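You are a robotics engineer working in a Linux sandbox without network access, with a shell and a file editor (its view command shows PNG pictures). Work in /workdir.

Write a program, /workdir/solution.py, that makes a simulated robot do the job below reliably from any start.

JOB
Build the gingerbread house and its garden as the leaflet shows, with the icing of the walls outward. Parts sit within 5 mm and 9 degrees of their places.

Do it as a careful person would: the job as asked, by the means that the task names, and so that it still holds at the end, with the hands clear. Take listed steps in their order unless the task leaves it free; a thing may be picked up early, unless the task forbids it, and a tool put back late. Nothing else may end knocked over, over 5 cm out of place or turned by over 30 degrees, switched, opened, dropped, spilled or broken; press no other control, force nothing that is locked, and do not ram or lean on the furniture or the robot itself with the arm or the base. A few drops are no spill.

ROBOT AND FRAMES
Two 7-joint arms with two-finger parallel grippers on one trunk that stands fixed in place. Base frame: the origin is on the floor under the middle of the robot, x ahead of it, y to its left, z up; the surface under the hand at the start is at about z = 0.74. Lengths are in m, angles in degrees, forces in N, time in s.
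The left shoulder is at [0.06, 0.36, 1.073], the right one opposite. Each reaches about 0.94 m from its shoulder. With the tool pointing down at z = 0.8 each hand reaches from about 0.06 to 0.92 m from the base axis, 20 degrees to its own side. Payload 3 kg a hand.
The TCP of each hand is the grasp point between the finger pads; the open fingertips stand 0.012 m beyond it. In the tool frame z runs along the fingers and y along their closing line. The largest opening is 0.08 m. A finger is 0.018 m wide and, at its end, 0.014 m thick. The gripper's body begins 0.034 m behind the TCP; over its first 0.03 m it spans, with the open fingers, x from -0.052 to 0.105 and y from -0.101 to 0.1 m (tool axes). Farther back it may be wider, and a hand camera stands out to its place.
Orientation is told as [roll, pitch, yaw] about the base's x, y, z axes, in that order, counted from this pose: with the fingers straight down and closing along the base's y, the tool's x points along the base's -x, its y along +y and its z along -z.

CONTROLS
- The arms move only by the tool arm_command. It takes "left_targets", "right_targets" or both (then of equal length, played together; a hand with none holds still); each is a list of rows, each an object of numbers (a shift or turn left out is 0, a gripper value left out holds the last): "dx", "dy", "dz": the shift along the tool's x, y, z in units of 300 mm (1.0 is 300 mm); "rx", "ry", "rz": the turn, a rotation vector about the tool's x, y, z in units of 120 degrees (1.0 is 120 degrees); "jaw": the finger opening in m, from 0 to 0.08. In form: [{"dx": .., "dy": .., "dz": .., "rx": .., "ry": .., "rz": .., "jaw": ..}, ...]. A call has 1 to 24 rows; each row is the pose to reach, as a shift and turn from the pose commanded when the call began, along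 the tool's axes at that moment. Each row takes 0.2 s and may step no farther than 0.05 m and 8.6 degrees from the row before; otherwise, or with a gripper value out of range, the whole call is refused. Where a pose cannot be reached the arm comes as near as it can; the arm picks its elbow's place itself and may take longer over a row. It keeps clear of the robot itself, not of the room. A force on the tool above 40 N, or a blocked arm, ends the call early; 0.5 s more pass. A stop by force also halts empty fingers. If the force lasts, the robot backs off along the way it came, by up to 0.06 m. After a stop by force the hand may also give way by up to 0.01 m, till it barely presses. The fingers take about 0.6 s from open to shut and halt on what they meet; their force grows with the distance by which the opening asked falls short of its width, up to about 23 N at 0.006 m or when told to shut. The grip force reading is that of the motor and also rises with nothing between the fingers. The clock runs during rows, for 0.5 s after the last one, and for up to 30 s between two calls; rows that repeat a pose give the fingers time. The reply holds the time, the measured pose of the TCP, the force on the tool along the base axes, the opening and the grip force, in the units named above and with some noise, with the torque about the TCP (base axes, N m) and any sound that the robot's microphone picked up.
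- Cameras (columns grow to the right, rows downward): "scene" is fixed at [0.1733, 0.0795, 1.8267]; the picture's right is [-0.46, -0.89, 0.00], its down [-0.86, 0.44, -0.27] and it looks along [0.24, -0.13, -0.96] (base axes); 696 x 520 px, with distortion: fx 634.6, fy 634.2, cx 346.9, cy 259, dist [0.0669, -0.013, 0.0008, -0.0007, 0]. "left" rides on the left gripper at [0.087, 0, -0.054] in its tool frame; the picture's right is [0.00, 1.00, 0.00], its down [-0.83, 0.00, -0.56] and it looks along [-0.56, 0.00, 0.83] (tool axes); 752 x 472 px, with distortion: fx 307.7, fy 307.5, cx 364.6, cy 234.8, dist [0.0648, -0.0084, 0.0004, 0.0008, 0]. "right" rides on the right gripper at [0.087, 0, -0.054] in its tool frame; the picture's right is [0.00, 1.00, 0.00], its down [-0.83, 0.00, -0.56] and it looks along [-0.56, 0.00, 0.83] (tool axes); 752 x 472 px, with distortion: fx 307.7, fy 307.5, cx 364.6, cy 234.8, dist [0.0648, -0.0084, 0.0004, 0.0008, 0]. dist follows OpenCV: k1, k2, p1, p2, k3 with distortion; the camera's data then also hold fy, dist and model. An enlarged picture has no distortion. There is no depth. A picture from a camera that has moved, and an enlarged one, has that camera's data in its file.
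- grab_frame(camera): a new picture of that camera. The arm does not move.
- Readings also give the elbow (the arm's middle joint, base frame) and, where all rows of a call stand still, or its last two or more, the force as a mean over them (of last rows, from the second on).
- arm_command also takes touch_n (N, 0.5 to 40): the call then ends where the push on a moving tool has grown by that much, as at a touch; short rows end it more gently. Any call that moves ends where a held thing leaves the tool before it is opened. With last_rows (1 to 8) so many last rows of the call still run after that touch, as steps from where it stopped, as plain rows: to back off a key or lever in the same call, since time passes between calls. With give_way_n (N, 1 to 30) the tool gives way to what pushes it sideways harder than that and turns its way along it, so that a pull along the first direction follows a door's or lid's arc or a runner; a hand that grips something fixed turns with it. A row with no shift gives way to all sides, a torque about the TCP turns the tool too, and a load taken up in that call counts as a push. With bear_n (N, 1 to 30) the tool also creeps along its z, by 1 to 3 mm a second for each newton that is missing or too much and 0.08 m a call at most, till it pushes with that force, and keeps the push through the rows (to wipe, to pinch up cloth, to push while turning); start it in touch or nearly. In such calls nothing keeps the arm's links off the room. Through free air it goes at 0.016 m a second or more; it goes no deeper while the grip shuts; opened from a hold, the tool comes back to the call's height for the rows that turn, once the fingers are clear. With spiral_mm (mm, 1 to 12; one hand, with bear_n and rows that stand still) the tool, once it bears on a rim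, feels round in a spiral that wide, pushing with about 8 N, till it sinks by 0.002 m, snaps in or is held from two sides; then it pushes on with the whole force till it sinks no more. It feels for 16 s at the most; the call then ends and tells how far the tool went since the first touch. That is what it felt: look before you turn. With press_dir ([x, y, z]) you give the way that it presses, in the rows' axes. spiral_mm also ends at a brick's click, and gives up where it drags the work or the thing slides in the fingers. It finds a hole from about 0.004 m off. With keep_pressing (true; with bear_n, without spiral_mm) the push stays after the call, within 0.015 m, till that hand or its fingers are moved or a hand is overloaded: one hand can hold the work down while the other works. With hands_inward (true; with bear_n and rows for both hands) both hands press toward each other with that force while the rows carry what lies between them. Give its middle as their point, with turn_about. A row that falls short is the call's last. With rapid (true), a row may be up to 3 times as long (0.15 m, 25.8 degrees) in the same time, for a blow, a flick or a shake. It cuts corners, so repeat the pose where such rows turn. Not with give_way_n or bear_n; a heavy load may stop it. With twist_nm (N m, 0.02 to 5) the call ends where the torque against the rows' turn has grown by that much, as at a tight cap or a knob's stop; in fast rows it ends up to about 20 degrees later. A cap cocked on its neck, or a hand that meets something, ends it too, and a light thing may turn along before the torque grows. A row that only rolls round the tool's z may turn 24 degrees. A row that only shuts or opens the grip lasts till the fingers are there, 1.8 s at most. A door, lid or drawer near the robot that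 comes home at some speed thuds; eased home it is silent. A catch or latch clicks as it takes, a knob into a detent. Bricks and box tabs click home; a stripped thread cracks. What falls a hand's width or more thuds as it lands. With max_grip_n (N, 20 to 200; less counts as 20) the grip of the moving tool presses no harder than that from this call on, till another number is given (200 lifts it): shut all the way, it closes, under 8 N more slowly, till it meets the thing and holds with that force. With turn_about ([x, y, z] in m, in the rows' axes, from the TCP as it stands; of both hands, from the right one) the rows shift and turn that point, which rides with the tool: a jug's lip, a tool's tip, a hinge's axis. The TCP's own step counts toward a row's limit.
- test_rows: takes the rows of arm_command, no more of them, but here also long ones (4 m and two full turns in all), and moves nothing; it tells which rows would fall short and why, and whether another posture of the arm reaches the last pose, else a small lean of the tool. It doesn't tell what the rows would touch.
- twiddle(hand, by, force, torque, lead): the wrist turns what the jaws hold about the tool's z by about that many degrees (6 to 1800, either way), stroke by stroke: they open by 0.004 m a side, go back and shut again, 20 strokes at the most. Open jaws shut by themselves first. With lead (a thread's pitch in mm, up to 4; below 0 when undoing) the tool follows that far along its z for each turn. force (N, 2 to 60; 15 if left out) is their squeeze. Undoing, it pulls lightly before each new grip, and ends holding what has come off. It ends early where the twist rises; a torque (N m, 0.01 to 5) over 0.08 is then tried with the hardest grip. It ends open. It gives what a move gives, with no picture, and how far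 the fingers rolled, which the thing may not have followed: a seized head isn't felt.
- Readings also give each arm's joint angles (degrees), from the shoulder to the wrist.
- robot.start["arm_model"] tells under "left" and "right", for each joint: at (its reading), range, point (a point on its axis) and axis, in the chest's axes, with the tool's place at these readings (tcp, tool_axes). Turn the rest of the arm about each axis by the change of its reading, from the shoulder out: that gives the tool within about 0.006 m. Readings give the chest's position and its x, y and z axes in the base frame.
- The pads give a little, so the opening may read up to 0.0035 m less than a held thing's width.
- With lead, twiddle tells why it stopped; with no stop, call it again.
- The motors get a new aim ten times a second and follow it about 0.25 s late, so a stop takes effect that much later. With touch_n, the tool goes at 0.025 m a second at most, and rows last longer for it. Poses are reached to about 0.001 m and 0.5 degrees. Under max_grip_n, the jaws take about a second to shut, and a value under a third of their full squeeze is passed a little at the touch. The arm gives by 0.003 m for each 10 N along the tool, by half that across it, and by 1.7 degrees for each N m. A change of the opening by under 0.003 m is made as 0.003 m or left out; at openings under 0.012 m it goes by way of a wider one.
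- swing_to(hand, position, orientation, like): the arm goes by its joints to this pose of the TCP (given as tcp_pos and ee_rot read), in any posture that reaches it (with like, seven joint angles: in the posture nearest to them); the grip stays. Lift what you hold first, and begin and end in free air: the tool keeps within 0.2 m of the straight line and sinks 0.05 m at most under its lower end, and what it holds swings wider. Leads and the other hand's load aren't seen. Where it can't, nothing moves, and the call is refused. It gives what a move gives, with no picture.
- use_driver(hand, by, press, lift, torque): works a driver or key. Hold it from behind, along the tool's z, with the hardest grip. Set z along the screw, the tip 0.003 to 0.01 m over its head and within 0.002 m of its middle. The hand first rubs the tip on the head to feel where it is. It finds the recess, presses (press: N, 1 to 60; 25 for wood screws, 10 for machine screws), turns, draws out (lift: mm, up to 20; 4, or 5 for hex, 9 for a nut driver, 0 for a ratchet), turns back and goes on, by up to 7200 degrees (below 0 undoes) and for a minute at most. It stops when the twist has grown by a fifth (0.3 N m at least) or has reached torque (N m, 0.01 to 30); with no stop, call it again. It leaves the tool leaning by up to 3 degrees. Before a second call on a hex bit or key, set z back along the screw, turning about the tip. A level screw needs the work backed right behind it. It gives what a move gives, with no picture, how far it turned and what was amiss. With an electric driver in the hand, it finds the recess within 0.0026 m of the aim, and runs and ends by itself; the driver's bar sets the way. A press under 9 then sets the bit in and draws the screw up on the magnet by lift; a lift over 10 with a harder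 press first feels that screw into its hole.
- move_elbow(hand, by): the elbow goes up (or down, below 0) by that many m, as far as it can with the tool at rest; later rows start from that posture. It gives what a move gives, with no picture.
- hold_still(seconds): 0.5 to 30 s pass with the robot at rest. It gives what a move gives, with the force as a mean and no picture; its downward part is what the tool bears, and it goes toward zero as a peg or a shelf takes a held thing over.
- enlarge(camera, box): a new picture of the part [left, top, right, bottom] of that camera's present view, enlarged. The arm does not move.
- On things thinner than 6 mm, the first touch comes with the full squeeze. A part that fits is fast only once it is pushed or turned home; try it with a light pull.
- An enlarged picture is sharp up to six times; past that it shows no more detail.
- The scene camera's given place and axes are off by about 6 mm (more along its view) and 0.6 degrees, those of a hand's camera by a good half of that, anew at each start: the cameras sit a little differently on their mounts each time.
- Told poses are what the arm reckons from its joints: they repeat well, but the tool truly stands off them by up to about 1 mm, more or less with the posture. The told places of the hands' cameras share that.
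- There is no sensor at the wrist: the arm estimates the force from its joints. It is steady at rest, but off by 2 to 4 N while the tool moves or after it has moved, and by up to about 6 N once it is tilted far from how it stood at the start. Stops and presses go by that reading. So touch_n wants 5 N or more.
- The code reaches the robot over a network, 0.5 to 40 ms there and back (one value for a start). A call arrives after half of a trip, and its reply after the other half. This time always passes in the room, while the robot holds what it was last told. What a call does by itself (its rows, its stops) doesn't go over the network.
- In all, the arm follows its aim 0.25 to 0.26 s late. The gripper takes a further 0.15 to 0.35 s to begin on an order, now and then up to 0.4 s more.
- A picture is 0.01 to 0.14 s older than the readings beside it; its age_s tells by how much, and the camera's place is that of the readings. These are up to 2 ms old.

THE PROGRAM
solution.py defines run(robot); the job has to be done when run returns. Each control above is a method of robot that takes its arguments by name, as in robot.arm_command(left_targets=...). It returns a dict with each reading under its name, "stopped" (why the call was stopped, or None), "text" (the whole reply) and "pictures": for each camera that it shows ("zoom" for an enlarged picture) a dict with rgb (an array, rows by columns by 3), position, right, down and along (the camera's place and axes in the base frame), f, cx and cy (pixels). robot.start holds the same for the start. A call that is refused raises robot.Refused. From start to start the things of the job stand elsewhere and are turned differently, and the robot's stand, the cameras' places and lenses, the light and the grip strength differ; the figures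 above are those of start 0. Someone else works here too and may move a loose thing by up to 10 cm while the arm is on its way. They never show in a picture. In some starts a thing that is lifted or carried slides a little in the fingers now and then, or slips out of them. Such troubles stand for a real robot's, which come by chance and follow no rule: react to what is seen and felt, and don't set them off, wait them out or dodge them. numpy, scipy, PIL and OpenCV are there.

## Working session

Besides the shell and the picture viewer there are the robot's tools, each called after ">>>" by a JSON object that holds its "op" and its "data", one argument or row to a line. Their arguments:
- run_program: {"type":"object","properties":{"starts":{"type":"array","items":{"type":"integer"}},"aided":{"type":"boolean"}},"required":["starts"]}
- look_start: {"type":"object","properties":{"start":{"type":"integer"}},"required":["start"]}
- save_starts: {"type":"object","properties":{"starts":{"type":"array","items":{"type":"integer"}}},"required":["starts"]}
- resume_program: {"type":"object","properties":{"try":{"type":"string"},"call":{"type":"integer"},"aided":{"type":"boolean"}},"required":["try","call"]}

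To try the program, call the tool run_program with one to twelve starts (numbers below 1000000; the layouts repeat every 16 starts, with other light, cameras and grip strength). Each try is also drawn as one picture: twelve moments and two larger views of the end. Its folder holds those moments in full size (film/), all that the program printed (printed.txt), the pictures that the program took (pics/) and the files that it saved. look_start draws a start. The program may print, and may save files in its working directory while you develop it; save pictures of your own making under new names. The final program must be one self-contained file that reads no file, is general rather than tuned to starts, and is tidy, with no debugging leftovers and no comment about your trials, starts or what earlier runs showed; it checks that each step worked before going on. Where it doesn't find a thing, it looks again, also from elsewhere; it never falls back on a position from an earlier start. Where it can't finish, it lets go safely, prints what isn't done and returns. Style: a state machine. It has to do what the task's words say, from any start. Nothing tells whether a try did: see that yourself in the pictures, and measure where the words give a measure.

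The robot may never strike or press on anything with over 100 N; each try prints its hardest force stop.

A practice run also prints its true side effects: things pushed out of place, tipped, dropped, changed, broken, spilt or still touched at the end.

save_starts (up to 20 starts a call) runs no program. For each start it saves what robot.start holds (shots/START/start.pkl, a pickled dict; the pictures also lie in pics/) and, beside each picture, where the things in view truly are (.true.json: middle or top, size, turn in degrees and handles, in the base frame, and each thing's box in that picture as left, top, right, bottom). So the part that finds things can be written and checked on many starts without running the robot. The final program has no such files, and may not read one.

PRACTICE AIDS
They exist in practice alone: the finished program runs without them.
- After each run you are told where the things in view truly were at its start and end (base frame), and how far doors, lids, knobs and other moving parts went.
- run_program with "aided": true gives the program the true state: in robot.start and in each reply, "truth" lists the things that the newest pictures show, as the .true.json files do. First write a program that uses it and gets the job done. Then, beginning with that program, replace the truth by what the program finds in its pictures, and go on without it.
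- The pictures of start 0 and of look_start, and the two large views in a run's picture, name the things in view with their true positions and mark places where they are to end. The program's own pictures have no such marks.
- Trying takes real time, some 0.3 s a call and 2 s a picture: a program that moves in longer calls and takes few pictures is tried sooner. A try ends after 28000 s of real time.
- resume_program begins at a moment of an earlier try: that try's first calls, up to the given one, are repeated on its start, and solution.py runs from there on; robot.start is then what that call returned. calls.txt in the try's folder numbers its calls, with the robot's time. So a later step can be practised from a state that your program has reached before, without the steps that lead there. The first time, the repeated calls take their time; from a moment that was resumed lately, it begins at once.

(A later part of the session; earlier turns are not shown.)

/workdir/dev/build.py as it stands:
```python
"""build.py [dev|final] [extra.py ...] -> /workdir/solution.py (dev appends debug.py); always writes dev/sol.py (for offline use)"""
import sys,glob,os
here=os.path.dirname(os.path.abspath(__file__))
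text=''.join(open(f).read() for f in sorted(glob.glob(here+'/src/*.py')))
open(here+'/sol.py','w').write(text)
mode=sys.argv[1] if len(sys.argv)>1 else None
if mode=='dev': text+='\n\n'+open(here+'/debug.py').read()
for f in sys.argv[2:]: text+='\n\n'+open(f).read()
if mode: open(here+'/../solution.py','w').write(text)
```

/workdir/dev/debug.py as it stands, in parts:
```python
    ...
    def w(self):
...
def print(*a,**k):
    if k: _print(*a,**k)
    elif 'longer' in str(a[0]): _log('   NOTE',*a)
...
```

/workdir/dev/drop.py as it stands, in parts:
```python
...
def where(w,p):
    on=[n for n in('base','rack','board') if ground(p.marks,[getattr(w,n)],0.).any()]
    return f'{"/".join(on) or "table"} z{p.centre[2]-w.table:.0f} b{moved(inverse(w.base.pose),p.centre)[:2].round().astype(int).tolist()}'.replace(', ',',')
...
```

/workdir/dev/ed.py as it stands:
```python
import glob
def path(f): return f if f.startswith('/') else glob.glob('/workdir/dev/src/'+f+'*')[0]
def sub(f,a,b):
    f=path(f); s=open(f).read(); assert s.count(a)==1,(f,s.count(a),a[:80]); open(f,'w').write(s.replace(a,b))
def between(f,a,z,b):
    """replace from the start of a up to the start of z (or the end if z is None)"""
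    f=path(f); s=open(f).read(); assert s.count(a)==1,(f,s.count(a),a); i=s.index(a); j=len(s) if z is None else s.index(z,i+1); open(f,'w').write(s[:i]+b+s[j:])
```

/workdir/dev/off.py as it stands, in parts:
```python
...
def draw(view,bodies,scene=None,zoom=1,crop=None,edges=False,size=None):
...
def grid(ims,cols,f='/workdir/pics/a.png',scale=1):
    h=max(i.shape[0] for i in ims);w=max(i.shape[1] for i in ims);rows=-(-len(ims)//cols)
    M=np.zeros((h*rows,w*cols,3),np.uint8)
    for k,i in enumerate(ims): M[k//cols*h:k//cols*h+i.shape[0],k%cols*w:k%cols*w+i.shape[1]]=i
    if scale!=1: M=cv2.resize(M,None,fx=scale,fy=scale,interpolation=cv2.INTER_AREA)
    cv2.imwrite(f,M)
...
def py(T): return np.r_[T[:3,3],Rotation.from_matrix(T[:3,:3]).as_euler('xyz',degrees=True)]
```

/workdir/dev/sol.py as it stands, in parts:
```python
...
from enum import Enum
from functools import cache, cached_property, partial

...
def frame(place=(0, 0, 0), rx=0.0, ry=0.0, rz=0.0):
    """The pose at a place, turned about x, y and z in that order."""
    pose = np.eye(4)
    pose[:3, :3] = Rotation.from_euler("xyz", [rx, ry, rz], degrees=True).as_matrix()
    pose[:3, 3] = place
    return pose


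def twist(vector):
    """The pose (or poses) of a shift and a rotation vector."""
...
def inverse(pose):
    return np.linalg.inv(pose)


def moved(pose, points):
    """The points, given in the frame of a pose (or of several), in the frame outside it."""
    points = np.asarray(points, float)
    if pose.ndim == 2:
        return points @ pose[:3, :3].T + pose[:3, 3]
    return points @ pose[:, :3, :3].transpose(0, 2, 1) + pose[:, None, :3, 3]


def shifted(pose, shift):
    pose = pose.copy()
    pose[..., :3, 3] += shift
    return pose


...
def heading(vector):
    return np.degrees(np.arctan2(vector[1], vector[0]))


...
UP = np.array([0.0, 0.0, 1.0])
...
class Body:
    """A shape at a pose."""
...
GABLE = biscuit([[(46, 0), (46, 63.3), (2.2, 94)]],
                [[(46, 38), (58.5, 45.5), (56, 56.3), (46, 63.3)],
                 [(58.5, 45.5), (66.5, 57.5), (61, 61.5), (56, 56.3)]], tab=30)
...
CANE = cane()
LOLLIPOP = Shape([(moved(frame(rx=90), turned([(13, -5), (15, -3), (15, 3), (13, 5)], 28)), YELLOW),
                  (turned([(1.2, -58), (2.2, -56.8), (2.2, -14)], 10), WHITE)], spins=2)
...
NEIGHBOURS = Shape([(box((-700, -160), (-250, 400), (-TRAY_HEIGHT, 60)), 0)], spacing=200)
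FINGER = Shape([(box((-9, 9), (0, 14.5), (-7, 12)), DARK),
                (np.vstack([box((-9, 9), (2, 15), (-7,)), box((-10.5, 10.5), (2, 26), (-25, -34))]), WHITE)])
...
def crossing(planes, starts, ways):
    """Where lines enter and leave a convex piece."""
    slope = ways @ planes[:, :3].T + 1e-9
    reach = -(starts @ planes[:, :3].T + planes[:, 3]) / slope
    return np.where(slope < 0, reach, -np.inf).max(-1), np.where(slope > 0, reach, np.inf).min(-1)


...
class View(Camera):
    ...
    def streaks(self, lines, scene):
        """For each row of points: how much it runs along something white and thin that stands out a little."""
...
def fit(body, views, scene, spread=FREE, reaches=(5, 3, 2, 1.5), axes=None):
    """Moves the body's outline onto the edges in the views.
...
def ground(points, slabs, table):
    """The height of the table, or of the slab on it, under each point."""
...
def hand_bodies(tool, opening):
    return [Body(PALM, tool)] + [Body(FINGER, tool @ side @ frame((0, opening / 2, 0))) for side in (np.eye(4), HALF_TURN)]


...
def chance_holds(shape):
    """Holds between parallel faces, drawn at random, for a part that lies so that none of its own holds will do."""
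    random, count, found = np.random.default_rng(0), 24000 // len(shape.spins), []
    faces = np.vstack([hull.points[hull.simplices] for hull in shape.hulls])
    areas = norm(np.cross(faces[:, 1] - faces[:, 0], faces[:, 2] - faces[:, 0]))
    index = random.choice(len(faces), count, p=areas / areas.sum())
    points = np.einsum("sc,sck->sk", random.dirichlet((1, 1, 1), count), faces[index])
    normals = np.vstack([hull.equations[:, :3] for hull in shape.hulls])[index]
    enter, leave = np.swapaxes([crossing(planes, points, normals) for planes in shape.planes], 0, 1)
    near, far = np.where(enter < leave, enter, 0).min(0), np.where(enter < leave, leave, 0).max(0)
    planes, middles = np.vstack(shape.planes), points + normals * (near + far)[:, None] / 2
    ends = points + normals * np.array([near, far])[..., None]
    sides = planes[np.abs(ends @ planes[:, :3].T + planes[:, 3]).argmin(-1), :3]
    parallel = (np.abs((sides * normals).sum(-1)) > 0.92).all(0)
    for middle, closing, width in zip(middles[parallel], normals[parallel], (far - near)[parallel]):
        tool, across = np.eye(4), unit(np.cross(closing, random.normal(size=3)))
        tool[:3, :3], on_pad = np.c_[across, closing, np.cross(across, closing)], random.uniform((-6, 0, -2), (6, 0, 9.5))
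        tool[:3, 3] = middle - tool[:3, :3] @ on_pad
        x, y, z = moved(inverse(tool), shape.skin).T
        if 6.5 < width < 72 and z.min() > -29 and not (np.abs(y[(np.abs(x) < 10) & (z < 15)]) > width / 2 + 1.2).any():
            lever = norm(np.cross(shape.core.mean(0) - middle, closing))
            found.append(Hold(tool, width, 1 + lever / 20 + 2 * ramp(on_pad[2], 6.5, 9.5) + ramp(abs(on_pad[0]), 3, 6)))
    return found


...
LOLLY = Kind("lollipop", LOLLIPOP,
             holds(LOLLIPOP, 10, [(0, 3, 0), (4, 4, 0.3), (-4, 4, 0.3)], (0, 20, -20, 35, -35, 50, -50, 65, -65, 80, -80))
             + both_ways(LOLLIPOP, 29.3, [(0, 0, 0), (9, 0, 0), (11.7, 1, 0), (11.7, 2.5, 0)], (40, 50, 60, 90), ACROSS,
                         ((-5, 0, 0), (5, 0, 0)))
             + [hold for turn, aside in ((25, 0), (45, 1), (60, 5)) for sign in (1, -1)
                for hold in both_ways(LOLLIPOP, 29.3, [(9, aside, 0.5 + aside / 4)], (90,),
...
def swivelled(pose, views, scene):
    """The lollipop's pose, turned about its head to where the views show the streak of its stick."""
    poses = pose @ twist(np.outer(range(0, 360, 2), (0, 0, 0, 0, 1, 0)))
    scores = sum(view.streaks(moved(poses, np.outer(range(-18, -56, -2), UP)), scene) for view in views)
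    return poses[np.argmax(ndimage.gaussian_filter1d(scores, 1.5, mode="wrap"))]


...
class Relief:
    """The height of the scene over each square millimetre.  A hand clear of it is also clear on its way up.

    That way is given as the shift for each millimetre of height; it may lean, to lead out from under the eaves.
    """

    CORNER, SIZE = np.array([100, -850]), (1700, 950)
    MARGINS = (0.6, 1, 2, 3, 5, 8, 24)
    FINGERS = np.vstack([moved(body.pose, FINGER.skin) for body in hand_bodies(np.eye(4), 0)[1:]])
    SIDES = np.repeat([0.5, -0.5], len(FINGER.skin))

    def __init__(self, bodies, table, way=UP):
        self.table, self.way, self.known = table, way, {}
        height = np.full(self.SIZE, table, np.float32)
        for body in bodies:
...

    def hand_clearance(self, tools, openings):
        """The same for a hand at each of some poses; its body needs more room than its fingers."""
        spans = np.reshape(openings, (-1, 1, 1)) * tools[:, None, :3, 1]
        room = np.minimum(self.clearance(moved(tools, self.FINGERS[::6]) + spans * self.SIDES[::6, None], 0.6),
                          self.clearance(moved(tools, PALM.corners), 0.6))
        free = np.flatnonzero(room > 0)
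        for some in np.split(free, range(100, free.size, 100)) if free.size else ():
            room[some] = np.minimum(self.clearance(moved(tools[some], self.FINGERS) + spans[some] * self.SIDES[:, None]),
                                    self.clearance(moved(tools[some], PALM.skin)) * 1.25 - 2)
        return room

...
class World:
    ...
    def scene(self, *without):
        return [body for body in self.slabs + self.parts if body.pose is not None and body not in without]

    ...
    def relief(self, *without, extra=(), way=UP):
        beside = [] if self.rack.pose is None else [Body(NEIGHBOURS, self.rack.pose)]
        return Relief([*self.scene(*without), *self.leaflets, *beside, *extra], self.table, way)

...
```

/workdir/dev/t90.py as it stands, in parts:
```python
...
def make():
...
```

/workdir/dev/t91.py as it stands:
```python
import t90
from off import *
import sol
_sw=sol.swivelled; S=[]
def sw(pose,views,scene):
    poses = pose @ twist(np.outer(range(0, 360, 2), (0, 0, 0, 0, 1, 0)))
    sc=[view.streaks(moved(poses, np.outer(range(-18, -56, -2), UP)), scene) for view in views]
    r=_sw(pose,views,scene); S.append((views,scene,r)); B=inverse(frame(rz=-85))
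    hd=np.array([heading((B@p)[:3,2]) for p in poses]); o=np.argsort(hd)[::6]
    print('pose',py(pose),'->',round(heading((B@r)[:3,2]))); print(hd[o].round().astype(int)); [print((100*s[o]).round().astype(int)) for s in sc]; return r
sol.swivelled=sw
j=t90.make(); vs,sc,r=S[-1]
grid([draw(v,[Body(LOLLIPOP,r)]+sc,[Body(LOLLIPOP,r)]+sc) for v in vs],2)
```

```bash
cd /workdir; cat dev/src/50_arm.py; cat dev/src/20_shapes.py
```

```text
# ----------------------------------------------------------------------------------------- arms

class Setback(Exception):
    """A step did not go as planned."""


class Chain:
    """The joints of an arm: where they put the tool, and which of their angles put it at a pose."""

    EASE = np.array([0, 10, 0, 110, 0, 65, -45.0])
    GIVE = np.array([100, 80, 80, 80, 110, 90, 170.0])
    SEEDS = np.array([(q3 / -2, 15, q3, 110, q5, 65, q7) for q3, q5 in ((0, 0), (50, -70), (-50, 70), (30, 70), (-30, -70))
                      for q7 in (-160, -45, 70)])

    def __init__(self, model, chest, side):
        self.side, self.zero = side, np.array(model["at"])
        self.low, self.high = np.array(model["range"]).T
        self.axes = unit(np.array(model["axis"])) @ chest[:3, :3].T
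        self.points = moved(chest, 1000 * np.array(model["point"]))
        self.tool = chest @ told_pose(model["tcp"], model["tool_axes"])
        self.crosses = np.cross(np.eye(3), self.axes[:, None])

    def forward(self, joints):
        """The tool's poses, and the points and axes of the joints, for rows of joint angles."""
        turns = np.radians(joints - self.zero)[..., None, None]
        turns = np.eye(3) + np.sin(turns) * self.crosses + (1 - np.cos(turns)) * (self.crosses @ self.crosses)
        pose, points, axes = np.tile(np.eye(4), (len(joints), 1, 1)), [], []
        for k in range(7):
            points.append(pose[:, :3, :3] @ self.points[k] + pose[:, :3, 3])
            axes.append(pose[:, :3, :3] @ self.axes[k])
            pose[:, :3, :3] = pose[:, :3, :3] @ turns[:, k]
            pose[:, :3, 3] = points[k] - pose[:, :3, :3] @ self.points[k]
        return pose @ self.tool, np.stack(points, 1), np.stack(axes, 1)

    def strain(self, joints):
        """How awkward each posture is."""
        room = np.minimum(joints - self.low, self.high - joints)
        return (((joints - self.EASE) / self.GIVE) ** 2 + 3 * ramp(room, 28, 0) ** 2).sum(-1)

    def solve(self, goal, joints, relax):
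        """Steers rows of joint angles to the pose, easing their strain if told to; also tells which got there."""
        for left in range(30 if relax else 10, -1, -1):
            pose, points, axes = self.forward(joints)
            slopes = np.concatenate([np.cross(axes, pose[:, None, :3, 3] - points) / 300, axes], 2)
            miss = np.c_[(goal[:3, 3] - pose[:, :3, 3]) / 300,
                         Rotation.from_matrix(goal[:3, :3] @ pose[:, :3, :3].transpose(0, 2, 1)).as_rotvec()]
            square = slopes.transpose(0, 2, 1) @ slopes
            drift = np.zeros_like(joints)
            if relax and left > 4:
                below, above = (self.strain(joints[:, None] + nudge * np.eye(7)) for nudge in (-0.5, 0.5))
                drift = np.clip(6 * (below - above), -0.2, 0.2)
            rest = miss[..., None] - slopes.transpose(0, 2, 1) @ drift[..., None]
            step = np.degrees((slopes @ np.linalg.solve(square + 0.002 * np.eye(6), rest))[..., 0] + drift)
            step /= np.maximum(np.abs(step).max(1, keepdims=True) / 25, 1)
            joints = np.clip(joints + step, self.low + 3, self.high - 3)
        return joints, (norm(miss) < 0.004) & (np.linalg.eigvalsh(square)[:, 0] > 0.07 ** 2)

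    def follow(self, joints, goal):
        """The posture that an arm would come to on a straight way to the goal, or None."""
        joints, reached = self.solve(goal, joints[None], False)
        return joints[0] if reached[0] else None

    def spheres(self, joints):
        """Balls that hold the arm from the elbow to the flange, as centres for each posture, and radii.

        The forearm bulges out to one side of the wrist.
        """
        pose, points, axes = self.forward(joints)
        elbow, wrist, bulge = points[:, 3], points[:, 4], -self.side * axes[:, 5]
        centres = [elbow + share * (wrist - elbow) for share in (0, 0.25, 0.5, 0.75, 1)]
        centres += [wrist + out * bulge - back * axes[:, 4] for out, back in ((80, 0), (78, 65), (62, 125))]
        centres = np.concatenate([np.stack(centres, 1), moved(pose, [(0, 0, -255), (0, 0, -215), (0, 0, -150)])], 1)
        return centres, np.array([110, 95, 80, 75, 72, 58, 50, 48, 50, 62, 60.0])


def told_pose(position, axes):
    pose = frame(1000 * np.array(position))
    pose[:3, :3] = Rotation.from_matrix(np.array(axes).T).as_matrix()
    return pose


class Rig:
    """The robot, its latest readings and its two arms."""

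    def __init__(self, robot):
        self.robot, self.readings = robot, robot.start
        self.arms = [Arm(self, "left"), Arm(self, "right")]

    def call(self, control, **arguments):
        try:
            reply = getattr(self.robot, control)(**arguments)
        except self.robot.Refused as refusal:
            raise Setback(f"{control} was refused: {refusal}") from refusal
        if "left_tcp_pos" in reply:
            self.readings = reply
        return reply


class Arm:
    """One arm with its gripper and its camera.

    Its load is the part that it holds, at the pose held in the tool's frame.  Its mishaps are the poses
    of the tool at which something has gone wrong in the present step.
    """

    def __init__(self, rig, name):
        self.rig, self.name, self.side = rig, name, 1 if name == "left" else -1
        start = rig.readings
        self.chain = Chain(start["arm_model"][name], told_pose(start["chest position"], start["chest axes"]), self.side)
        self.picture = start["pictures"][name]
        self.shift, self.gain = np.zeros(3), np.ones(3)
        self.load, self.held, self.pinched, self.mishaps = None, None, 0.0, []
        self.mount = inverse(self.tool) @ told_pose(self.picture["position"],
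                                                    [self.picture[axis] for axis in ("right", "down", "along")])

    def reading(self, name):
        return np.array(self.rig.readings[f"{self.name}_{name}"], float)

    @property
    def tool(self):
        return frame(1000 * self.reading("tcp_pos") + self.shift, *self.reading("ee_rot")) @ DOWN

    @property
    def joints(self):
        return self.reading("joint angles")

    @property
    def opening(self):
        return 1000 * float(self.reading("grip_width"))

    @property
    def squeeze(self):
        return float(self.reading("gripper_force"))

    @property
    def other(self):
        return self.rig.arms[self.side > 0]

    def command(self, rows, **options):
        return self.rig.call("arm_command", **{f"{self.name}_targets": rows}, **options)["stopped"]

    def grip(self, opening):
        """Sets the opening.  The force limit is lifted near the shut end, where it would make the jaws hunt."""
        self.command([{"jaw": float(np.clip(opening, 0, 80)) / 1000}] * 3, max_grip_n=20 if opening > 10 else 200)

    def pinch(self, width):
        """Closes on a thing of this width just firmly enough to carry it, since the parts are soft or brittle."""
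        self.grip(width - (3.7 if width > 12 else 2.45))
        if self.squeeze < (6.5 if 12 > width and self.opening > width - 0.8 else 3.5):
            self.grip(width - 6.7)
        self.pinched = self.opening

    def gripping(self):
        """Whether something is still between the fingers.  A grip that has gone slack is tightened first."""
        if self.squeeze < 2.5 and self.opening > self.pinched - 2.5:
            self.grip(self.opening - 5)
        return self.squeeze > 1.5 and self.opening > self.pinched - 2.5

    def stands_at(self, goal):
        miss = offset(self.tool, goal)
        return norm(miss[:3]) < 5 and norm(miss[3:]) < 3

    def rows(self, goal, pace, lead=None):
        """The rows of a straight move to the goal; with a lead, the first row goes to that pose."""
        first, last = np.zeros(6) if lead is None else offset(self.tool, lead), offset(self.tool, goal)
        count = int(np.ceil(max(norm((last - first)[:3]) / pace, norm((last - first)[3:]) / 6, 1)))
        steps = np.linspace(first, last, count + 1)[lead is None:] / (300, 300, 300, 120, 120, 120)
        return [dict(zip(("dx", "dy", "dz", "rx", "ry", "rz"), step.tolist())) for step in steps]

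    def glide(self, goal, pace=20.0, touch=None, lead=None):
        """Moves straight to the goal, by pace in each row.  Returns whether nothing stopped it."""
        for _ in range(8):
            rows = self.rows(goal, pace, lead)
            if self.command(rows[:24], **({"touch_n": touch} if touch else {})):
                return False
            if len(rows) <= 24:
                break
            lead = None
        return True

    def reach(self, goal, pace=20.0, touch=None):
        """Like glide, where the way should be free.  Returns whether the arm could go all the way."""
        if not self.glide(goal, pace, touch):
            raise Setback(f"the {self.name} hand was held up")
        return self.stands_at(goal)

    def move(self, goal, pace=20.0, touch=None):
        """Like reach, where the goal should be within reach."""
        if not self.reach(goal, pace, touch):
            raise Setback(f"the {self.name} hand fell short")

    def swing(self, joints):
        """Swings to a posture.  Returns whether the robot knew a way there."""
        goal = self.chain.forward(joints[None])[0][0]
        turn = Rotation.from_matrix((goal @ DOWN)[:3, :3]).as_euler("xyz", degrees=True)
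        try:
            reply = self.rig.call("swing_to", hand=self.name, position=((goal[:3, 3] - self.shift) / 1000).tolist(),
                                  orientation=turn.tolist(), like=joints.tolist())
        except Setback:
            return False
        if reply["stopped"]:
            raise Setback(f"the {self.name} arm was stopped: {reply['stopped']}")
        return True

    def camera(self, tool):
        """The camera as it would stand with the tool at a pose."""
        return Camera(self.picture, tool @ self.mount,
                      hand_bodies(tool, self.opening) + hand_bodies(self.other.tool, self.other.opening))

    def look(self, point=None, radius=None):
        """Takes a picture; with a point, an enlarged one that shows the given radius round it."""
        self.rig.call("hold_still", seconds=0.5)
        camera, picture = self.camera(self.tool), None
        if point is not None:
            half = max(radius * camera.focus[0] / norm(point - camera.origin), camera.size[1] / 8)
            half = half * camera.size / camera.size[1]
            if half[1] < camera.size[1] / 2.6:
                middle = np.clip(camera.project(point)[0], half, camera.size - half)
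                window = np.r_[middle - half, middle + half].astype(int).tolist()
                picture = self.rig.call("enlarge", camera=self.name, box=window)["pictures"]["zoom"]
        picture = picture or self.rig.call("grab_frame", camera=self.name)["pictures"][self.name]
        return View(picture, camera.pose, camera.hands, self.gain)


# --------------------------------------------------------------------------------------- shapes

GINGER, WOOD, RED, GREEN, YELLOW, WHITE, DARK = (1 << bit for bit in range(7))
STRIPED = RED | WHITE

Rim = namedtuple("Rim", "point tangent outward faces colour")


class Shape:
    """A solid made of convex pieces, each a cloud of corners with a colour, and of dark holes in its top.

    It looks the same after each of spins equal turns about its z.
    """

    def __init__(self, pieces, holes=(), spins=1, spacing=2.5, rim_above=-np.inf):
        self.pieces = [np.asarray(corners, float) for corners, _ in pieces]
        self.colours = np.array([colour for _, colour in pieces])
        self.corners = np.vstack(self.pieces)
        self.centre = (self.corners.min(0) + self.corners.max(0)) / 2
        self.radius = norm(self.corners - self.centre).max()
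        self.holes = holes
        self.spins = np.array([frame(rz=360 * k / spins) for k in range(spins)])
        self.hulls = [ConvexHull(corners) for corners in self.pieces]
        self.planes = [np.unique(hull.equations.round(5), axis=0) for hull in self.hulls]
        samples = [sample for hull, colour in zip(self.hulls, self.colours)
                   for sample in self._edges(hull, colour, spacing) if sample[0][2] > rim_above]
        samples += [sample for hole in holes for sample in self._hole(hole)]
        self.rim = Rim(*(np.array(column) for column in zip(*samples)))
        self.core, self.core_colour = self._core()

    @staticmethod
    def _edges(hull, colour, spacing):
        for face, (corners, neighbours) in enumerate(zip(hull.simplices, hull.neighbors)):
            for opposite, other in enumerate(neighbours):
                normals = hull.equations[[face, other], :3]
                if other > face and normals[0] @ normals[1] < 0.9999:
                    a, b = hull.points[np.delete(corners, opposite)]
                    for point in along(a, b, spacing):
                        yield point, unit(b - a), normals.sum(0), normals, colour

    @staticmethod
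    def _hole(outline):
        for a, b in zip(outline, np.roll(outline, -1, 0)):
            outward = np.cross(unit(b - a), UP)
            for point in along(a, b, 3.0):
                yield point, unit(b - a), outward, (UP - 1.5 * outward, -UP), DARK

    def _core(self):
        """Points spread through the solid, with their colours."""
        random = np.random.default_rng(0)
        share = np.array([hull.area for hull in self.hulls])
        points, colours = [], []
        for corners, planes, colour, count in zip(self.pieces, self.planes, self.colours, 80 * share / share.sum()):
            cloud = random.uniform(corners.min(0), corners.max(0), (2000, 3))
            cloud = cloud[(cloud @ planes[:, :3].T + planes[:, 3]).max(1) < -1.0]
            gap = norm(cloud - cloud.mean(0))
            for _ in range(max(int(count), 6)):
                points.append(cloud[np.argmax(gap)])
                colours.append(colour)
                gap = np.minimum(gap, norm(cloud - points[-1]))
        return np.array(points), np.array(colours)

    def squashed(self, axis, ratio):
        """The shape as it is when pressed to a share of its width along an axis."""
        return Shape([(corners + (ratio - 1) * np.outer((corners - self.centre) @ axis, axis), colour)
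                      for corners, colour in zip(self.pieces, self.colours)], spins=len(self.spins))

    @cached_property
    def skin(self):
        """The corners, and points along the edges and over the faces."""
        faces = [along(start, end, 5.0) for hull in self.hulls for a, b, c in hull.points[hull.simplices]
                 for start, end in zip(np.linspace(a, b, 24), np.linspace(a, c, 24))]
        return np.vstack([thinned(self.corners, 2.0), thinned(self.rim.point, 3.5), thinned(np.vstack(faces), 8.0)])


class Body:
    """A shape at a pose."""

    def __init__(self, shape, pose=None):
        self.shape, self.pose = shape, pose

    @property
    def centre(self):
        return moved(self.pose, self.shape.centre)


def difference(shape, pose, other):
    """How far the shape's middle is shifted between two poses, and the least angle by which it is turned."""
    shift = norm(moved(pose, shape.centre) - moved(other, shape.centre))
    if len(shape.spins) > 2:
        turn = angle(pose[:3, 2], other[:3, 2])
        return shift, min(turn, 180 - turn) if shape is STICK else turn
    return shift, min(norm(offset(pose @ spin, other)[3:]) for spin in shape.spins)


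def along(a, b, spacing):
    count = max(1, int(round(norm(b - a) / spacing)))
    return a + (np.arange(count)[:, None] + 0.5) / count * (b - a)


def thinned(points, spacing):
    return points[np.unique(np.round(points / spacing), axis=0, return_index=True)[1]]


def box(xs, ys, zs):
    return np.array(list(itertools.product(xs, ys, zs)), float)


def turned(profile, sides=20):
    """The corners of a solid of revolution about z, from (radius, height) pairs."""
    turns = np.arange(sides) * 2 * np.pi / sides
    return np.array([(r * np.cos(a), r * np.sin(a), z) for r, z in profile for a in turns])


def rod(a, b, radius):
    axis = unit(np.subtract(b, a))
    side = unit(np.cross(axis, (0.0, 1.0, 0.0)))
    ring = turned([(radius, 0)], 12) @ np.array([side, np.cross(axis, side), axis])
    return np.vstack([ring + a, ring + b])


def slab(half_x, half_y, radius, bottom, top=0.0):
    ring = turned([(radius, bottom), (radius, top)], 16) @ frame(rz=11.25)[:3, :3]
    return ring + np.sign(ring) * (half_x - radius, half_y - radius, 0)


def biscuit(middles, sides=(), tab=None):
    """A plate in the xz plane, from the right halves of its middle pieces and from its pieces on the right."""
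    outlines = [[(sign * x, z) for x, z in half for sign in (1, -1)] for half in middles]
    outlines += [[(sign * x, z) for x, z in side] for side in sides for sign in (1, -1)]
    pieces = [[(x, y, z) for x, z in outline for y in (-4, 4)] for outline in outlines]
    if tab:
        pieces.append(np.vstack([box((-tab, tab), (-4, 4), (0, -11)), box((3 - tab, tab - 3), (-1.5, 1.5), (-14,))]))
    return Shape([(corners, GINGER) for corners in pieces], spins=2)


def slot(x, y, half_x, half_y):
    return np.array([(x + i * half_x, y + j * half_y, -1.3) for i, j in ((1, 1), (-1, 1), (-1, -1), (1, -1))])


def bore(x, y, radius):
    return turned([(radius, -1.3)], 16 if radius > 4 else 10) + (x, y, 0)


def cane():
    bend = [(12 - 12 * np.cos(a), 0, 46 + 12 * np.sin(a)) for a in np.linspace(0, np.pi, 7)]
    spine = np.array([(0, 0, -14)] + bend + [(24, 0, 39.5)], float)
    return Shape([(rod(a - unit(b - a) * (a[2] > 0), b, 4.9), STRIPED) for a, b in zip(spine, spine[1:])])


GABLE = biscuit([[(46, 0), (46, 63.3), (2.2, 94)]],
                [[(46, 38), (58.5, 45.5), (56, 56.3), (46, 63.3)],
                 [(58.5, 45.5), (66.5, 57.5), (61, 61.5), (56, 56.3)]], tab=30)
WALL = biscuit([[(41, 0), (41, 60)]], tab=24)
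FENCE = biscuit([[(38, 0), (38, 24)]], [[(x - 9.5, 24), (x + 9.5, 24), (x, 32)] for x in (9.5, 28.5)], tab=22)
LOWER_TREE = biscuit([[(31, 0), (31, 2), (17, 22)], [(25.5, 22), (20, 31)]],
                     [[(4.6, 31), (20, 31), (12, 44), (4.6, 44)], [(4.6, 44), (19.5, 44), (7.3, 64), (4.6, 64)]], tab=14)
UPPER_TREE = biscuit([[(20, 31), (12, 44)], [(19.5, 44), (0.3, 76)]],
                     [[(4.6, 0), (31, 0), (31, 2), (17, 22), (4.6, 22)], [(4.6, 22), (25.5, 22), (20, 31), (4.6, 31)]])
ROOF = Shape([(turned([(10, 7), (10, 19.5), (8, 22)]), RED), (box((-33, 33), (-62, 62), (0, 7)), GINGER)],
             spins=2)
STICK = Shape([(turned([(7, -60), (7, 60)]), STRIPED)], spins=24)
CANE = cane()
LOLLIPOP = Shape([(moved(frame(rx=90), turned([(13, -5), (15, -3), (15, 3), (13, 5)], 28)), YELLOW),
                  (turned([(1.2, -58), (2.2, -56.8), (2.2, -14)], 10), WHITE)], spins=2)
GUMDROP_PROFILE = [(8.5, 0), (9, 1), (8.6, 14), (7.8, 17.5), (6.2, 20)]
RED_GUMDROP = Shape([(turned(GUMDROP_PROFILE), RED)], spins=24)
GREEN_GUMDROP = Shape([(turned(GUMDROP_PROFILE), GREEN)], spins=24)

WALL_FACE = box(np.arange(-34, 35, 1.5), (-4.1,), np.arange(6, 55, 1.5))

BASE_HOLES = ([slot(0, y, 30.5, 4.25) for y in (-16, 76)] + [bore(-116, -38, 2.8)]
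              + [hole for side in (-1, 1) for hole in (
                  slot(42 * side, 30, 4.25, 24.5), slot(108 * side, 44, 14.5, 4.25), slot(98 * side, -90, 22.5, 4.25),
                  bore(21 * side, -52, 9.7), bore(21 * side, -90, 9.7), bore(62 * side, -52, 5.1))])
BASE_HEIGHT, TRAY_HEIGHT = 20.0, 18.0
BASE = Shape([(slab(146.8, 106.8, 15, -BASE_HEIGHT), WHITE), (slab(150, 110, 15, -BASE_HEIGHT, -15), WHITE)],
             BASE_HOLES, spacing=8, rim_above=-0.1)
RACK = Shape([(slab(110, 145, 8, -TRAY_HEIGHT), WOOD)], spacing=6)
BOARD = Shape([(slab(110, 145, 8, -TRAY_HEIGHT), WOOD)]
              + [(box((x - 4, x + 4), (y - 2.5, y + 2.5), (0, 8)), 0) for x in (-45, 45) for y in (-27.5, -8.5)],
              spacing=6)
LEAFLET = Shape([([(x, y, z) for x in (-230, 230) for y, z in ((0, 0), (120, 275), (150, 275), (260, 0))], WHITE)],
                spacing=50)
NEIGHBOURS = Shape([(box((-700, -160), (-250, 400), (-TRAY_HEIGHT, 60)), 0)], spacing=200)

FINGER = Shape([(box((-9, 9), (0, 14.5), (-7, 12)), DARK),
                (np.vstack([box((-9, 9), (2, 15), (-7,)), box((-10.5, 10.5), (2, 26), (-25, -34))]), WHITE)])
PALM = Shape([(np.vstack([box((-19, 19), (-101, 101), (-34,)), box((-31, 31), (-101, 101), (-100, -110))]), WHITE),
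              (box((-52, -20), (-16, 16), (-46, -82)), DARK),
              ([(x, y, -h) for x, h in ((76, 62), (97, 49), (111, 69), (91, 83)) for y in (-14, 14)], DARK),
              ([(x, y, -h) for x, h in ((25, 88), (25, 102), (80, 66), (90, 80)) for y in (-10, 10)], DARK),
              (turned([(46, -105), (46, -160)], 12), WHITE)], spacing=4)
```

```bash
cd /workdir/dev; cat > t92.py <<'E'
import t90
from off import *
import sol
j=t90.make(); w=j.world
import cProfile,pstats
t=time.process_time()
for k in range(5): r=w.relief()
print((time.process_time()-t)/5)
pr=cProfile.Profile(); pr.runcall(w.relief); pstats.Stats(pr).sort_stats('tottime').print_stats(5)
E
python build.py; python t92.py | tail -16 | cut -c1-150; cat off.py | head -40
```

```text
import 103
0.7426024203684439 [-97.4   -1.99   6.3 ] [0.97 0.24 0.09]
0.2651257278
         9534 function calls in 0.234 seconds

   Ordered by: internal time
   List reduced from 73 to 5 due to restriction <5>

   ncalls  tottime  percall  cumtime  percall filename:lineno(function)
      455    0.125    0.000    0.125    0.000 {method 'reduce' of 'numpy.ufunc' objects}
       91    0.056    0.001    0.180    0.002 /workdir/dev/sol.py:342(crossing)
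       24    0.025    0.001    0.025    0.001 {dilate}
      182    0.009    0.000    0.009    0.000 /workdir/dev/sol.py:52(moved)
        1    0.008    0.008    0.233    0.233 /workdir/dev/sol.py:1239(__init__)


"""offline helpers"""
import pickle,time,sys,os
from sol import *
np.set_printoptions(precision=2,suppress=True,linewidth=170)
def campose(p):
    T=np.eye(4); T[:3,:3]=Rotation.from_matrix(np.array([p['right'],p['down'],p['along']]).T).as_matrix(); T[:3,3]=np.array(p['position'])*1000; return T
def toolpose(rep,h): return frame(np.array(rep[h+'_tcp_pos'])*1000,*rep[h+'_ee_rot'])@DOWN
def handbodies(T,w): return [Body(PALM,T),Body(FINGER,T@frame((0,w/2,0))),Body(FINGER,T@HALF_TURN@frame((0,w/2,0)))]
def mkview(e,corr=None,gain=1):
    T=campose(e['p']); T=T if corr is None else corr(e['h'],T)
    return View(e['p'],T,handbodies(toolpose(e['rep'],e['h']),e['rep'][e['h']+'_grip_width']*1000),gain)
def draw(view,bodies,scene=None,zoom=1,crop=None,edges=False,size=None):
    im=np.clip(view.rgb,0,255).astype(np.uint8)[...,::-1].copy(); o=np.zeros(2)
    if crop is not None:
        c,ins=view.project(crop.centre[None]); r=1.35*crop.shape.radius*view.focus[0]/norm(crop.centre-view.origin)+6
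        if size: zoom=size/(2*r)
        o=c[0]-r; n=size or int(2*r*zoom)
        im=cv2.warpAffine(im,np.array([[zoom,0,-o[0]*zoom],[0,zoom,-o[1]*zoom]],float),(n,n),flags=cv2.INTER_CUBIC)
    elif zoom!=1: im=cv2.warpAffine(im,np.array([[zoom,0,0],[0,zoom,0]],float),(int(im.shape[1]*zoom),int(im.shape[0]*zoom)),flags=cv2.INTER_CUBIC)
    for b in bodies:
        sc=[x for x in (scene if scene is not None else bodies) if x is not b and x.shape is not b.shape or norm(x.centre-b.centre)>12]
        pts=view.outline(b,sc)[1]
        for u in view.project(pts)[0]: cv2.circle(im,tuple(((u-o)*zoom*8).astype(int)),6,(255,255,0),-1,cv2.LINE_AA,3)
        if edges and (e:=view.edges(b,sc,2)):
            for u in view.project(e.seen)[0]: cv2.circle(im,tuple(((u-o)*zoom*8).astype(int)),6,(255,0,255),-1,cv2.LINE_AA,3)
    return im
def grid(ims,cols,f='/workdir/pics/a.png',scale=1):
    h=max(i.shape[0] for i in ims);w=max(i.shape[1] for i in ims);rows=-(-len(ims)//cols)
    M=np.zeros((h*rows,w*cols,3),np.uint8)
    for k,i in enumerate(ims): M[k//cols*h:k//cols*h+i.shape[0],k%cols*w:k%cols*w+i.shape[1]]=i
    if scale!=1: M=cv2.resize(M,None,fx=scale,fy=scale,interpolation=cv2.INTER_AREA)
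    cv2.imwrite(f,M)
def label(im,s): cv2.putText(im,s,(2,12),0,.42,(0,0,0),3); cv2.putText(im,s,(2,12),0,.42,(0,255,255),1); return im
def py(T): return np.r_[T[:3,3],Rotation.from_matrix(T[:3,:3]).as_euler('xyz',degrees=True)]
```

```bash
cd /workdir/dev; cp sol.py old_sol.py; cat > e1.py <<'E'
from ed import *
sub('10',"from functools import cache, cached_property, partial","from functools import cache, cached_property, lru_cache, partial")
between('60','''    CORNER, SIZE = np.array''','''    def hand_clearance''','''    CORNER, SIZE, GRAIN = np.array([100, -850]), (1700, 950), 1 / 16
    MARGINS = (0.6, 1, 2, 3, 5, 8, 24)
    FINGERS = np.vstack([moved(body.pose, FINGER.skin) for body in hand_bodies(np.eye(4), 0)[1:]])
    SIDES = np.repeat([0.5, -0.5], len(FINGER.skin))

    def __init__(self, bodies, table, way=UP):
        self.table, self.way, self.known = table, way, {}
        self.levels = {0: np.full(self.SIZE, table / self.GRAIN, np.uint16)}
        for body in bodies:
            for window, patch in self.imprint(body.shape, tuple(body.pose.flat), table, tuple(way)):
                self.levels[0][window] = np.maximum(self.levels[0][window], patch)

    @classmethod
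    def cells(cls, points, table, way):
        feet = points[..., :2] - (points[..., 2:] - table) * way[:2] if way[:2].any() else points[..., :2]
        return np.clip(feet - cls.CORNER + 0.5, 0, np.subtract(cls.SIZE[::-1], 1)).astype(int)

    @classmethod
    @lru_cache(100)
    def imprint(cls, shape, pose, table, way):
        """For each piece of a shape at a pose: the window of cells that it covers, and its height over them."""
        pose, way, found = np.reshape(pose, (4, 4)), np.array(way), []
        for corners, planes in zip(shape.pieces, shape.planes):
            cells = cls.cells(moved(pose, corners), table, way)
            (x0, y0), (x1, y1) = cells.min(0), cells.max(0) + 1
            x, y = np.meshgrid(np.arange(x0, x1) + cls.CORNER[0], np.arange(y0, y1) + cls.CORNER[1])
            starts = moved(inverse(pose), np.stack([x, y, 0 * x + table], -1))
            enter, leave = np.hstack([crossing(planes, rows, way @ pose[:3, :3])
                                      for rows in np.array_split(starts, 1 + x.size // 20000)])
            heights = np.where(enter < leave, np.maximum(table + leave, 0), 0)
            found.append((np.s_[y0:y1, x0:x1], np.uint16(heights / cls.GRAIN + 0.5)))
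        return found

    def level(self, margin):
        """The grid of heights, with each thing grown sideways by so many cells."""
        if margin not in self.levels:
            square, cross = np.ones((margin | 1, margin | 1)), cv2.getStructuringElement(cv2.MORPH_CROSS, (3, 3))
            self.levels[margin] = cv2.dilate(cv2.dilate(self.levels[0], square), cross, iterations=(margin + 1) // 2)
        return self.levels[margin].ravel()

    def index(self, points):
        cells = self.cells(points, self.table, self.way)
        return cells[..., 1] * self.SIZE[1] + cells[..., 0]

    def height(self, points):
        return self.GRAIN * self.level(0)[self.index(points)]

    def clearance(self, points, most=8):
        """For each set of points, the margin by which it stands clear; below zero where it does not."""
        index = self.index(points)
        return np.max([np.minimum((points[..., 2] - self.GRAIN * self.level(int(margin))[index]).min(-1), margin)
                       for margin in self.MARGINS if margin <= most], 0)

''')
# chance holds: parallel test in the loop
sub('40','''    planes, middles = np.vstack(shape.planes), points + normals * (near + far)[:, None] / 2
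    ends = points + normals * np.array([near, far])[..., None]
    sides = planes[np.abs(ends @ planes[:, :3].T + planes[:, 3]).argmin(-1), :3]
    parallel = (np.abs((sides * normals).sum(-1)) > 0.92).all(0)
    for middle, closing, width in zip(middles[parallel], normals[parallel], (far - near)[parallel]):
''','''    planes, middles = np.vstack(shape.planes), points + normals * (near + far)[:, None] / 2
    for middle, closing, width in zip(middles, normals, far - near):
        ends = middle + np.outer((-0.5, 0.5), width * closing)
        sides = planes[np.abs(ends @ planes[:, :3].T + planes[:, 3]).argmin(-1), :3]
        if np.abs(sides @ closing).min() < 0.92:
            continue
''')
sub('40','''    enter, leave = np.swapaxes([crossing(planes, points, normals) for planes in shape.planes], 0, 1)''','''    enter, leave = np.swapaxes([crossing(planes, points, normals) for planes in shape.planes], 0, 1)''')
E
python e1.py; python build.py; cat > t93.py <<'E'
import t90
from off import *
import sol,old_sol
j=t90.make(); w=j.world
bs=[*w.scene(),*w.leaflets,Body(NEIGHBOURS,w.rack.pose)]
for way in (UP,np.array([.5,.6,1])):
    a=sol.Relief(bs,740.3,way); b=old_sol.Relief(bs,740.3,way)
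    print([round(float(np.abs(a.level(int(m))/16-l).max()),3) for m,l in zip(a.MARGINS,b.levels)])
t=time.process_time()
for k in range(5): r=w.relief()
print((time.process_time()-t)/5)
t=time.process_time(); [r.level(int(m)) for m in r.MARGINS]; print(time.process_time()-t)
for s in (LOLLIPOP,CANE,GABLE): print(len(chance_holds(s)),len(old_sol.chance_holds(s)))
E
python t93.py; python t90.py | head -5
```

```text
import 103
0.7426024203684439 [-97.4   -1.99   6.3 ] [0.97 0.24 0.09]
[0.05, 0.05, 0.05, 0.05, 0.05, 0.05, 0.05]
[0.05, 0.05, 0.05, 0.05, 0.05, 0.05, 0.05]
0.030888432000000066
0.016852034000000238
4234 4234
4920 4920
1713 1713
import 103
0.7426024203684439 [-97.4   -1.99   6.3 ] [0.97 0.24 0.09]
made 162
State.DRAG 12 s 242 MB None
         3998577 function calls (3986038 primitive calls) in 12.158 seconds
```

```bash
cd /workdir/dev; sed -i 's/@lru_cache(100)/@lru_cache(160)/' src/60_plan.py; python build.py; python t91.py
```

```text
import 103
pose [604.21  86.97 765.    90.     0.     0.  ] -> 57
[-179 -167 -155 -143 -131 -119 -107  -95  -83  -71  -59  -47  -35  -23  -11    1   13   25   37   49   61   73   85   97  109  121  133  145  157  169]
[26 27 29 28 42 64 33 14 11  9 32 34 35 37 39 34 36 31 35 57 93 40 38 39 34 32 31 32 30 23]
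[ 7 12 15 19 32 31 21 18 21  5  5  9 10 18 21 39 47 43 41 68 90 47 39 40 37 26 16 11  8  7]
pose [604.53  86.85 766.3   74.16 -13.93  55.88] -> 14
[-179 -168 -156 -145 -133 -121 -108  -96  -83  -70  -57  -45  -33  -22  -10    1   12   24   35   47   59   72   84   97  110  123  135  147  158  170]
[28 27 28 28 32 35 56 27  9 20 46 42 34 39 38 36 36 34 18 18 16 15  8  5  6  8 12 17 28 21]
[ 7 11 15 19 34 40 30 26 25 14  8 10 21 13 46 39 49 44 26 16 18  7  6  4  4  7 13  6  7  6]
0.7426024203684439 [-97.4   -1.99   6.3 ] [0.97 0.24 0.09]
```

View /workdir/pics/a.png

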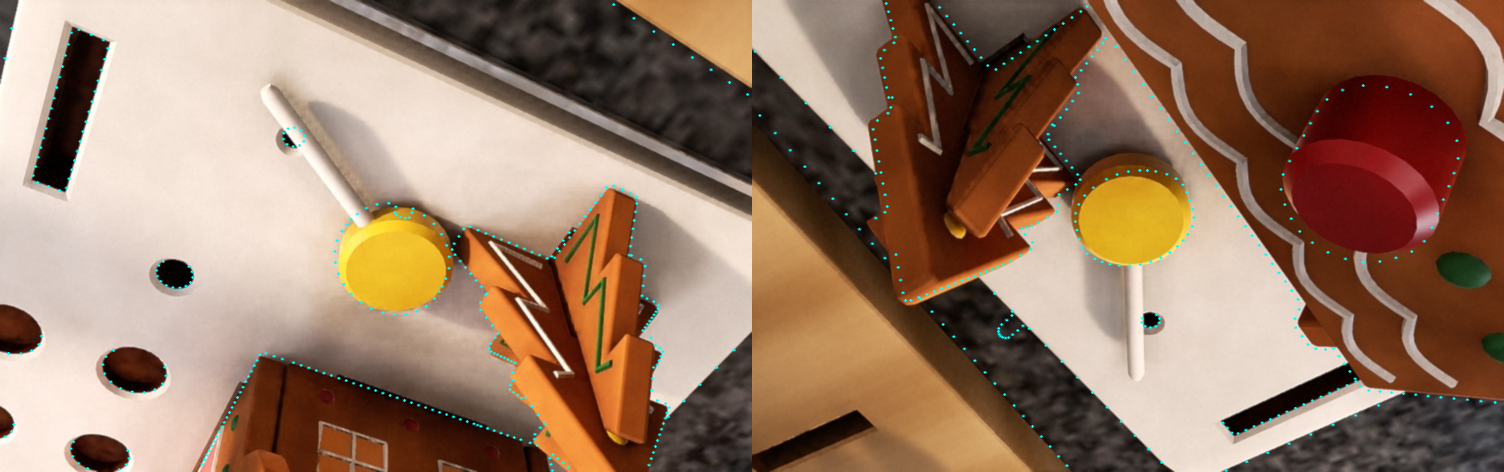

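```bash
cd /workdir/dev; cat > e2.py <<'E'
from ed import *
between('40','def swivelled','def refine','''def swivelled(pose, views, scene):
    """The lollipop's pose, turned about its head to where the views show the streak of its stick; and how clearly."""
    poses = pose @ twist(np.outer(range(0, 360, 2), (0, 0, 0, 0, 1, 0)))
    scores = np.mean([view.streaks(moved(poses, np.outer(range(-18, -56, -2), UP)), scene) for view in views], 0)
    scores = ndimage.gaussian_filter1d(scores, 1.5, mode="wrap")
    return poses[np.argmax(scores)], scores.max()


''')
between('65','''        if part.kind is LOLLY and ground(found.pose''','''    def gather''','''        if part.kind is not LOLLY or not ground(found.pose[:3, 3], [self.base], 0.0):
            return found
        flat = shifted(LOLLY.rests[0], (*found.pose[:2, 3], self.base.pose[2, 3]))
        flat = fit(Body(LOLLIPOP, swivelled(flat, views, scene)[0]), views, scene, (5, 5, 0.6, 0.3, 0.3, 1),
                   axes=frame(flat[:3, 3]))
        options = [(*swivelled(option.pose, views, scene), option.quality + bonus)
                   for option, bonus in ((flat, 0.1), (found, 0))]
        pose, _, quality = max(options, key=lambda option: option[1] + option[2])
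        return found._replace(pose=pose, quality=quality)

''')
E
python e2.py; python build.py; cat > t91.py <<'E'
import t90
from off import *
import sol
_sw=sol.swivelled; S=[]
def sw(pose,views,scene):
    r=_sw(pose,views,scene); S.append((views,scene)); B=inverse(frame(rz=-85))
    print('pose',py(pose),'->',round(heading((B@r[0])[:3,2])),r[1]); return r
sol.swivelled=sw
j=t90.make(); vs,sc=S[-1]; r=j.part.pose
grid([draw(v,[Body(LOLLIPOP,r)],[Body(LOLLIPOP,r)]) for v in vs],2)
E
python t91.py; python t90.py | head -4; grep -l "swivelled" t*.py; ls t*.py | wc -l
```

```text
import 103
pose [604.21  86.97 765.    90.     0.     0.  ] -> 57 1.0183836
pose [606.19  86.8  765.02  89.97  -0.01  62.73] -> 60 1.0149002
pose [604.21  86.97 766.41  67.9    1.87  88.47] -> -7 0.41088906
0.7326878077577935 [-97.2   -0.34   5.02] [0.5  0.86 0.  ]
import 104
0.7326878077577935 [-97.2   -0.34   5.02] [0.5  0.86 0.  ]
made 162
State.DRAG 14 s 362 MB None
t91.py
59
```

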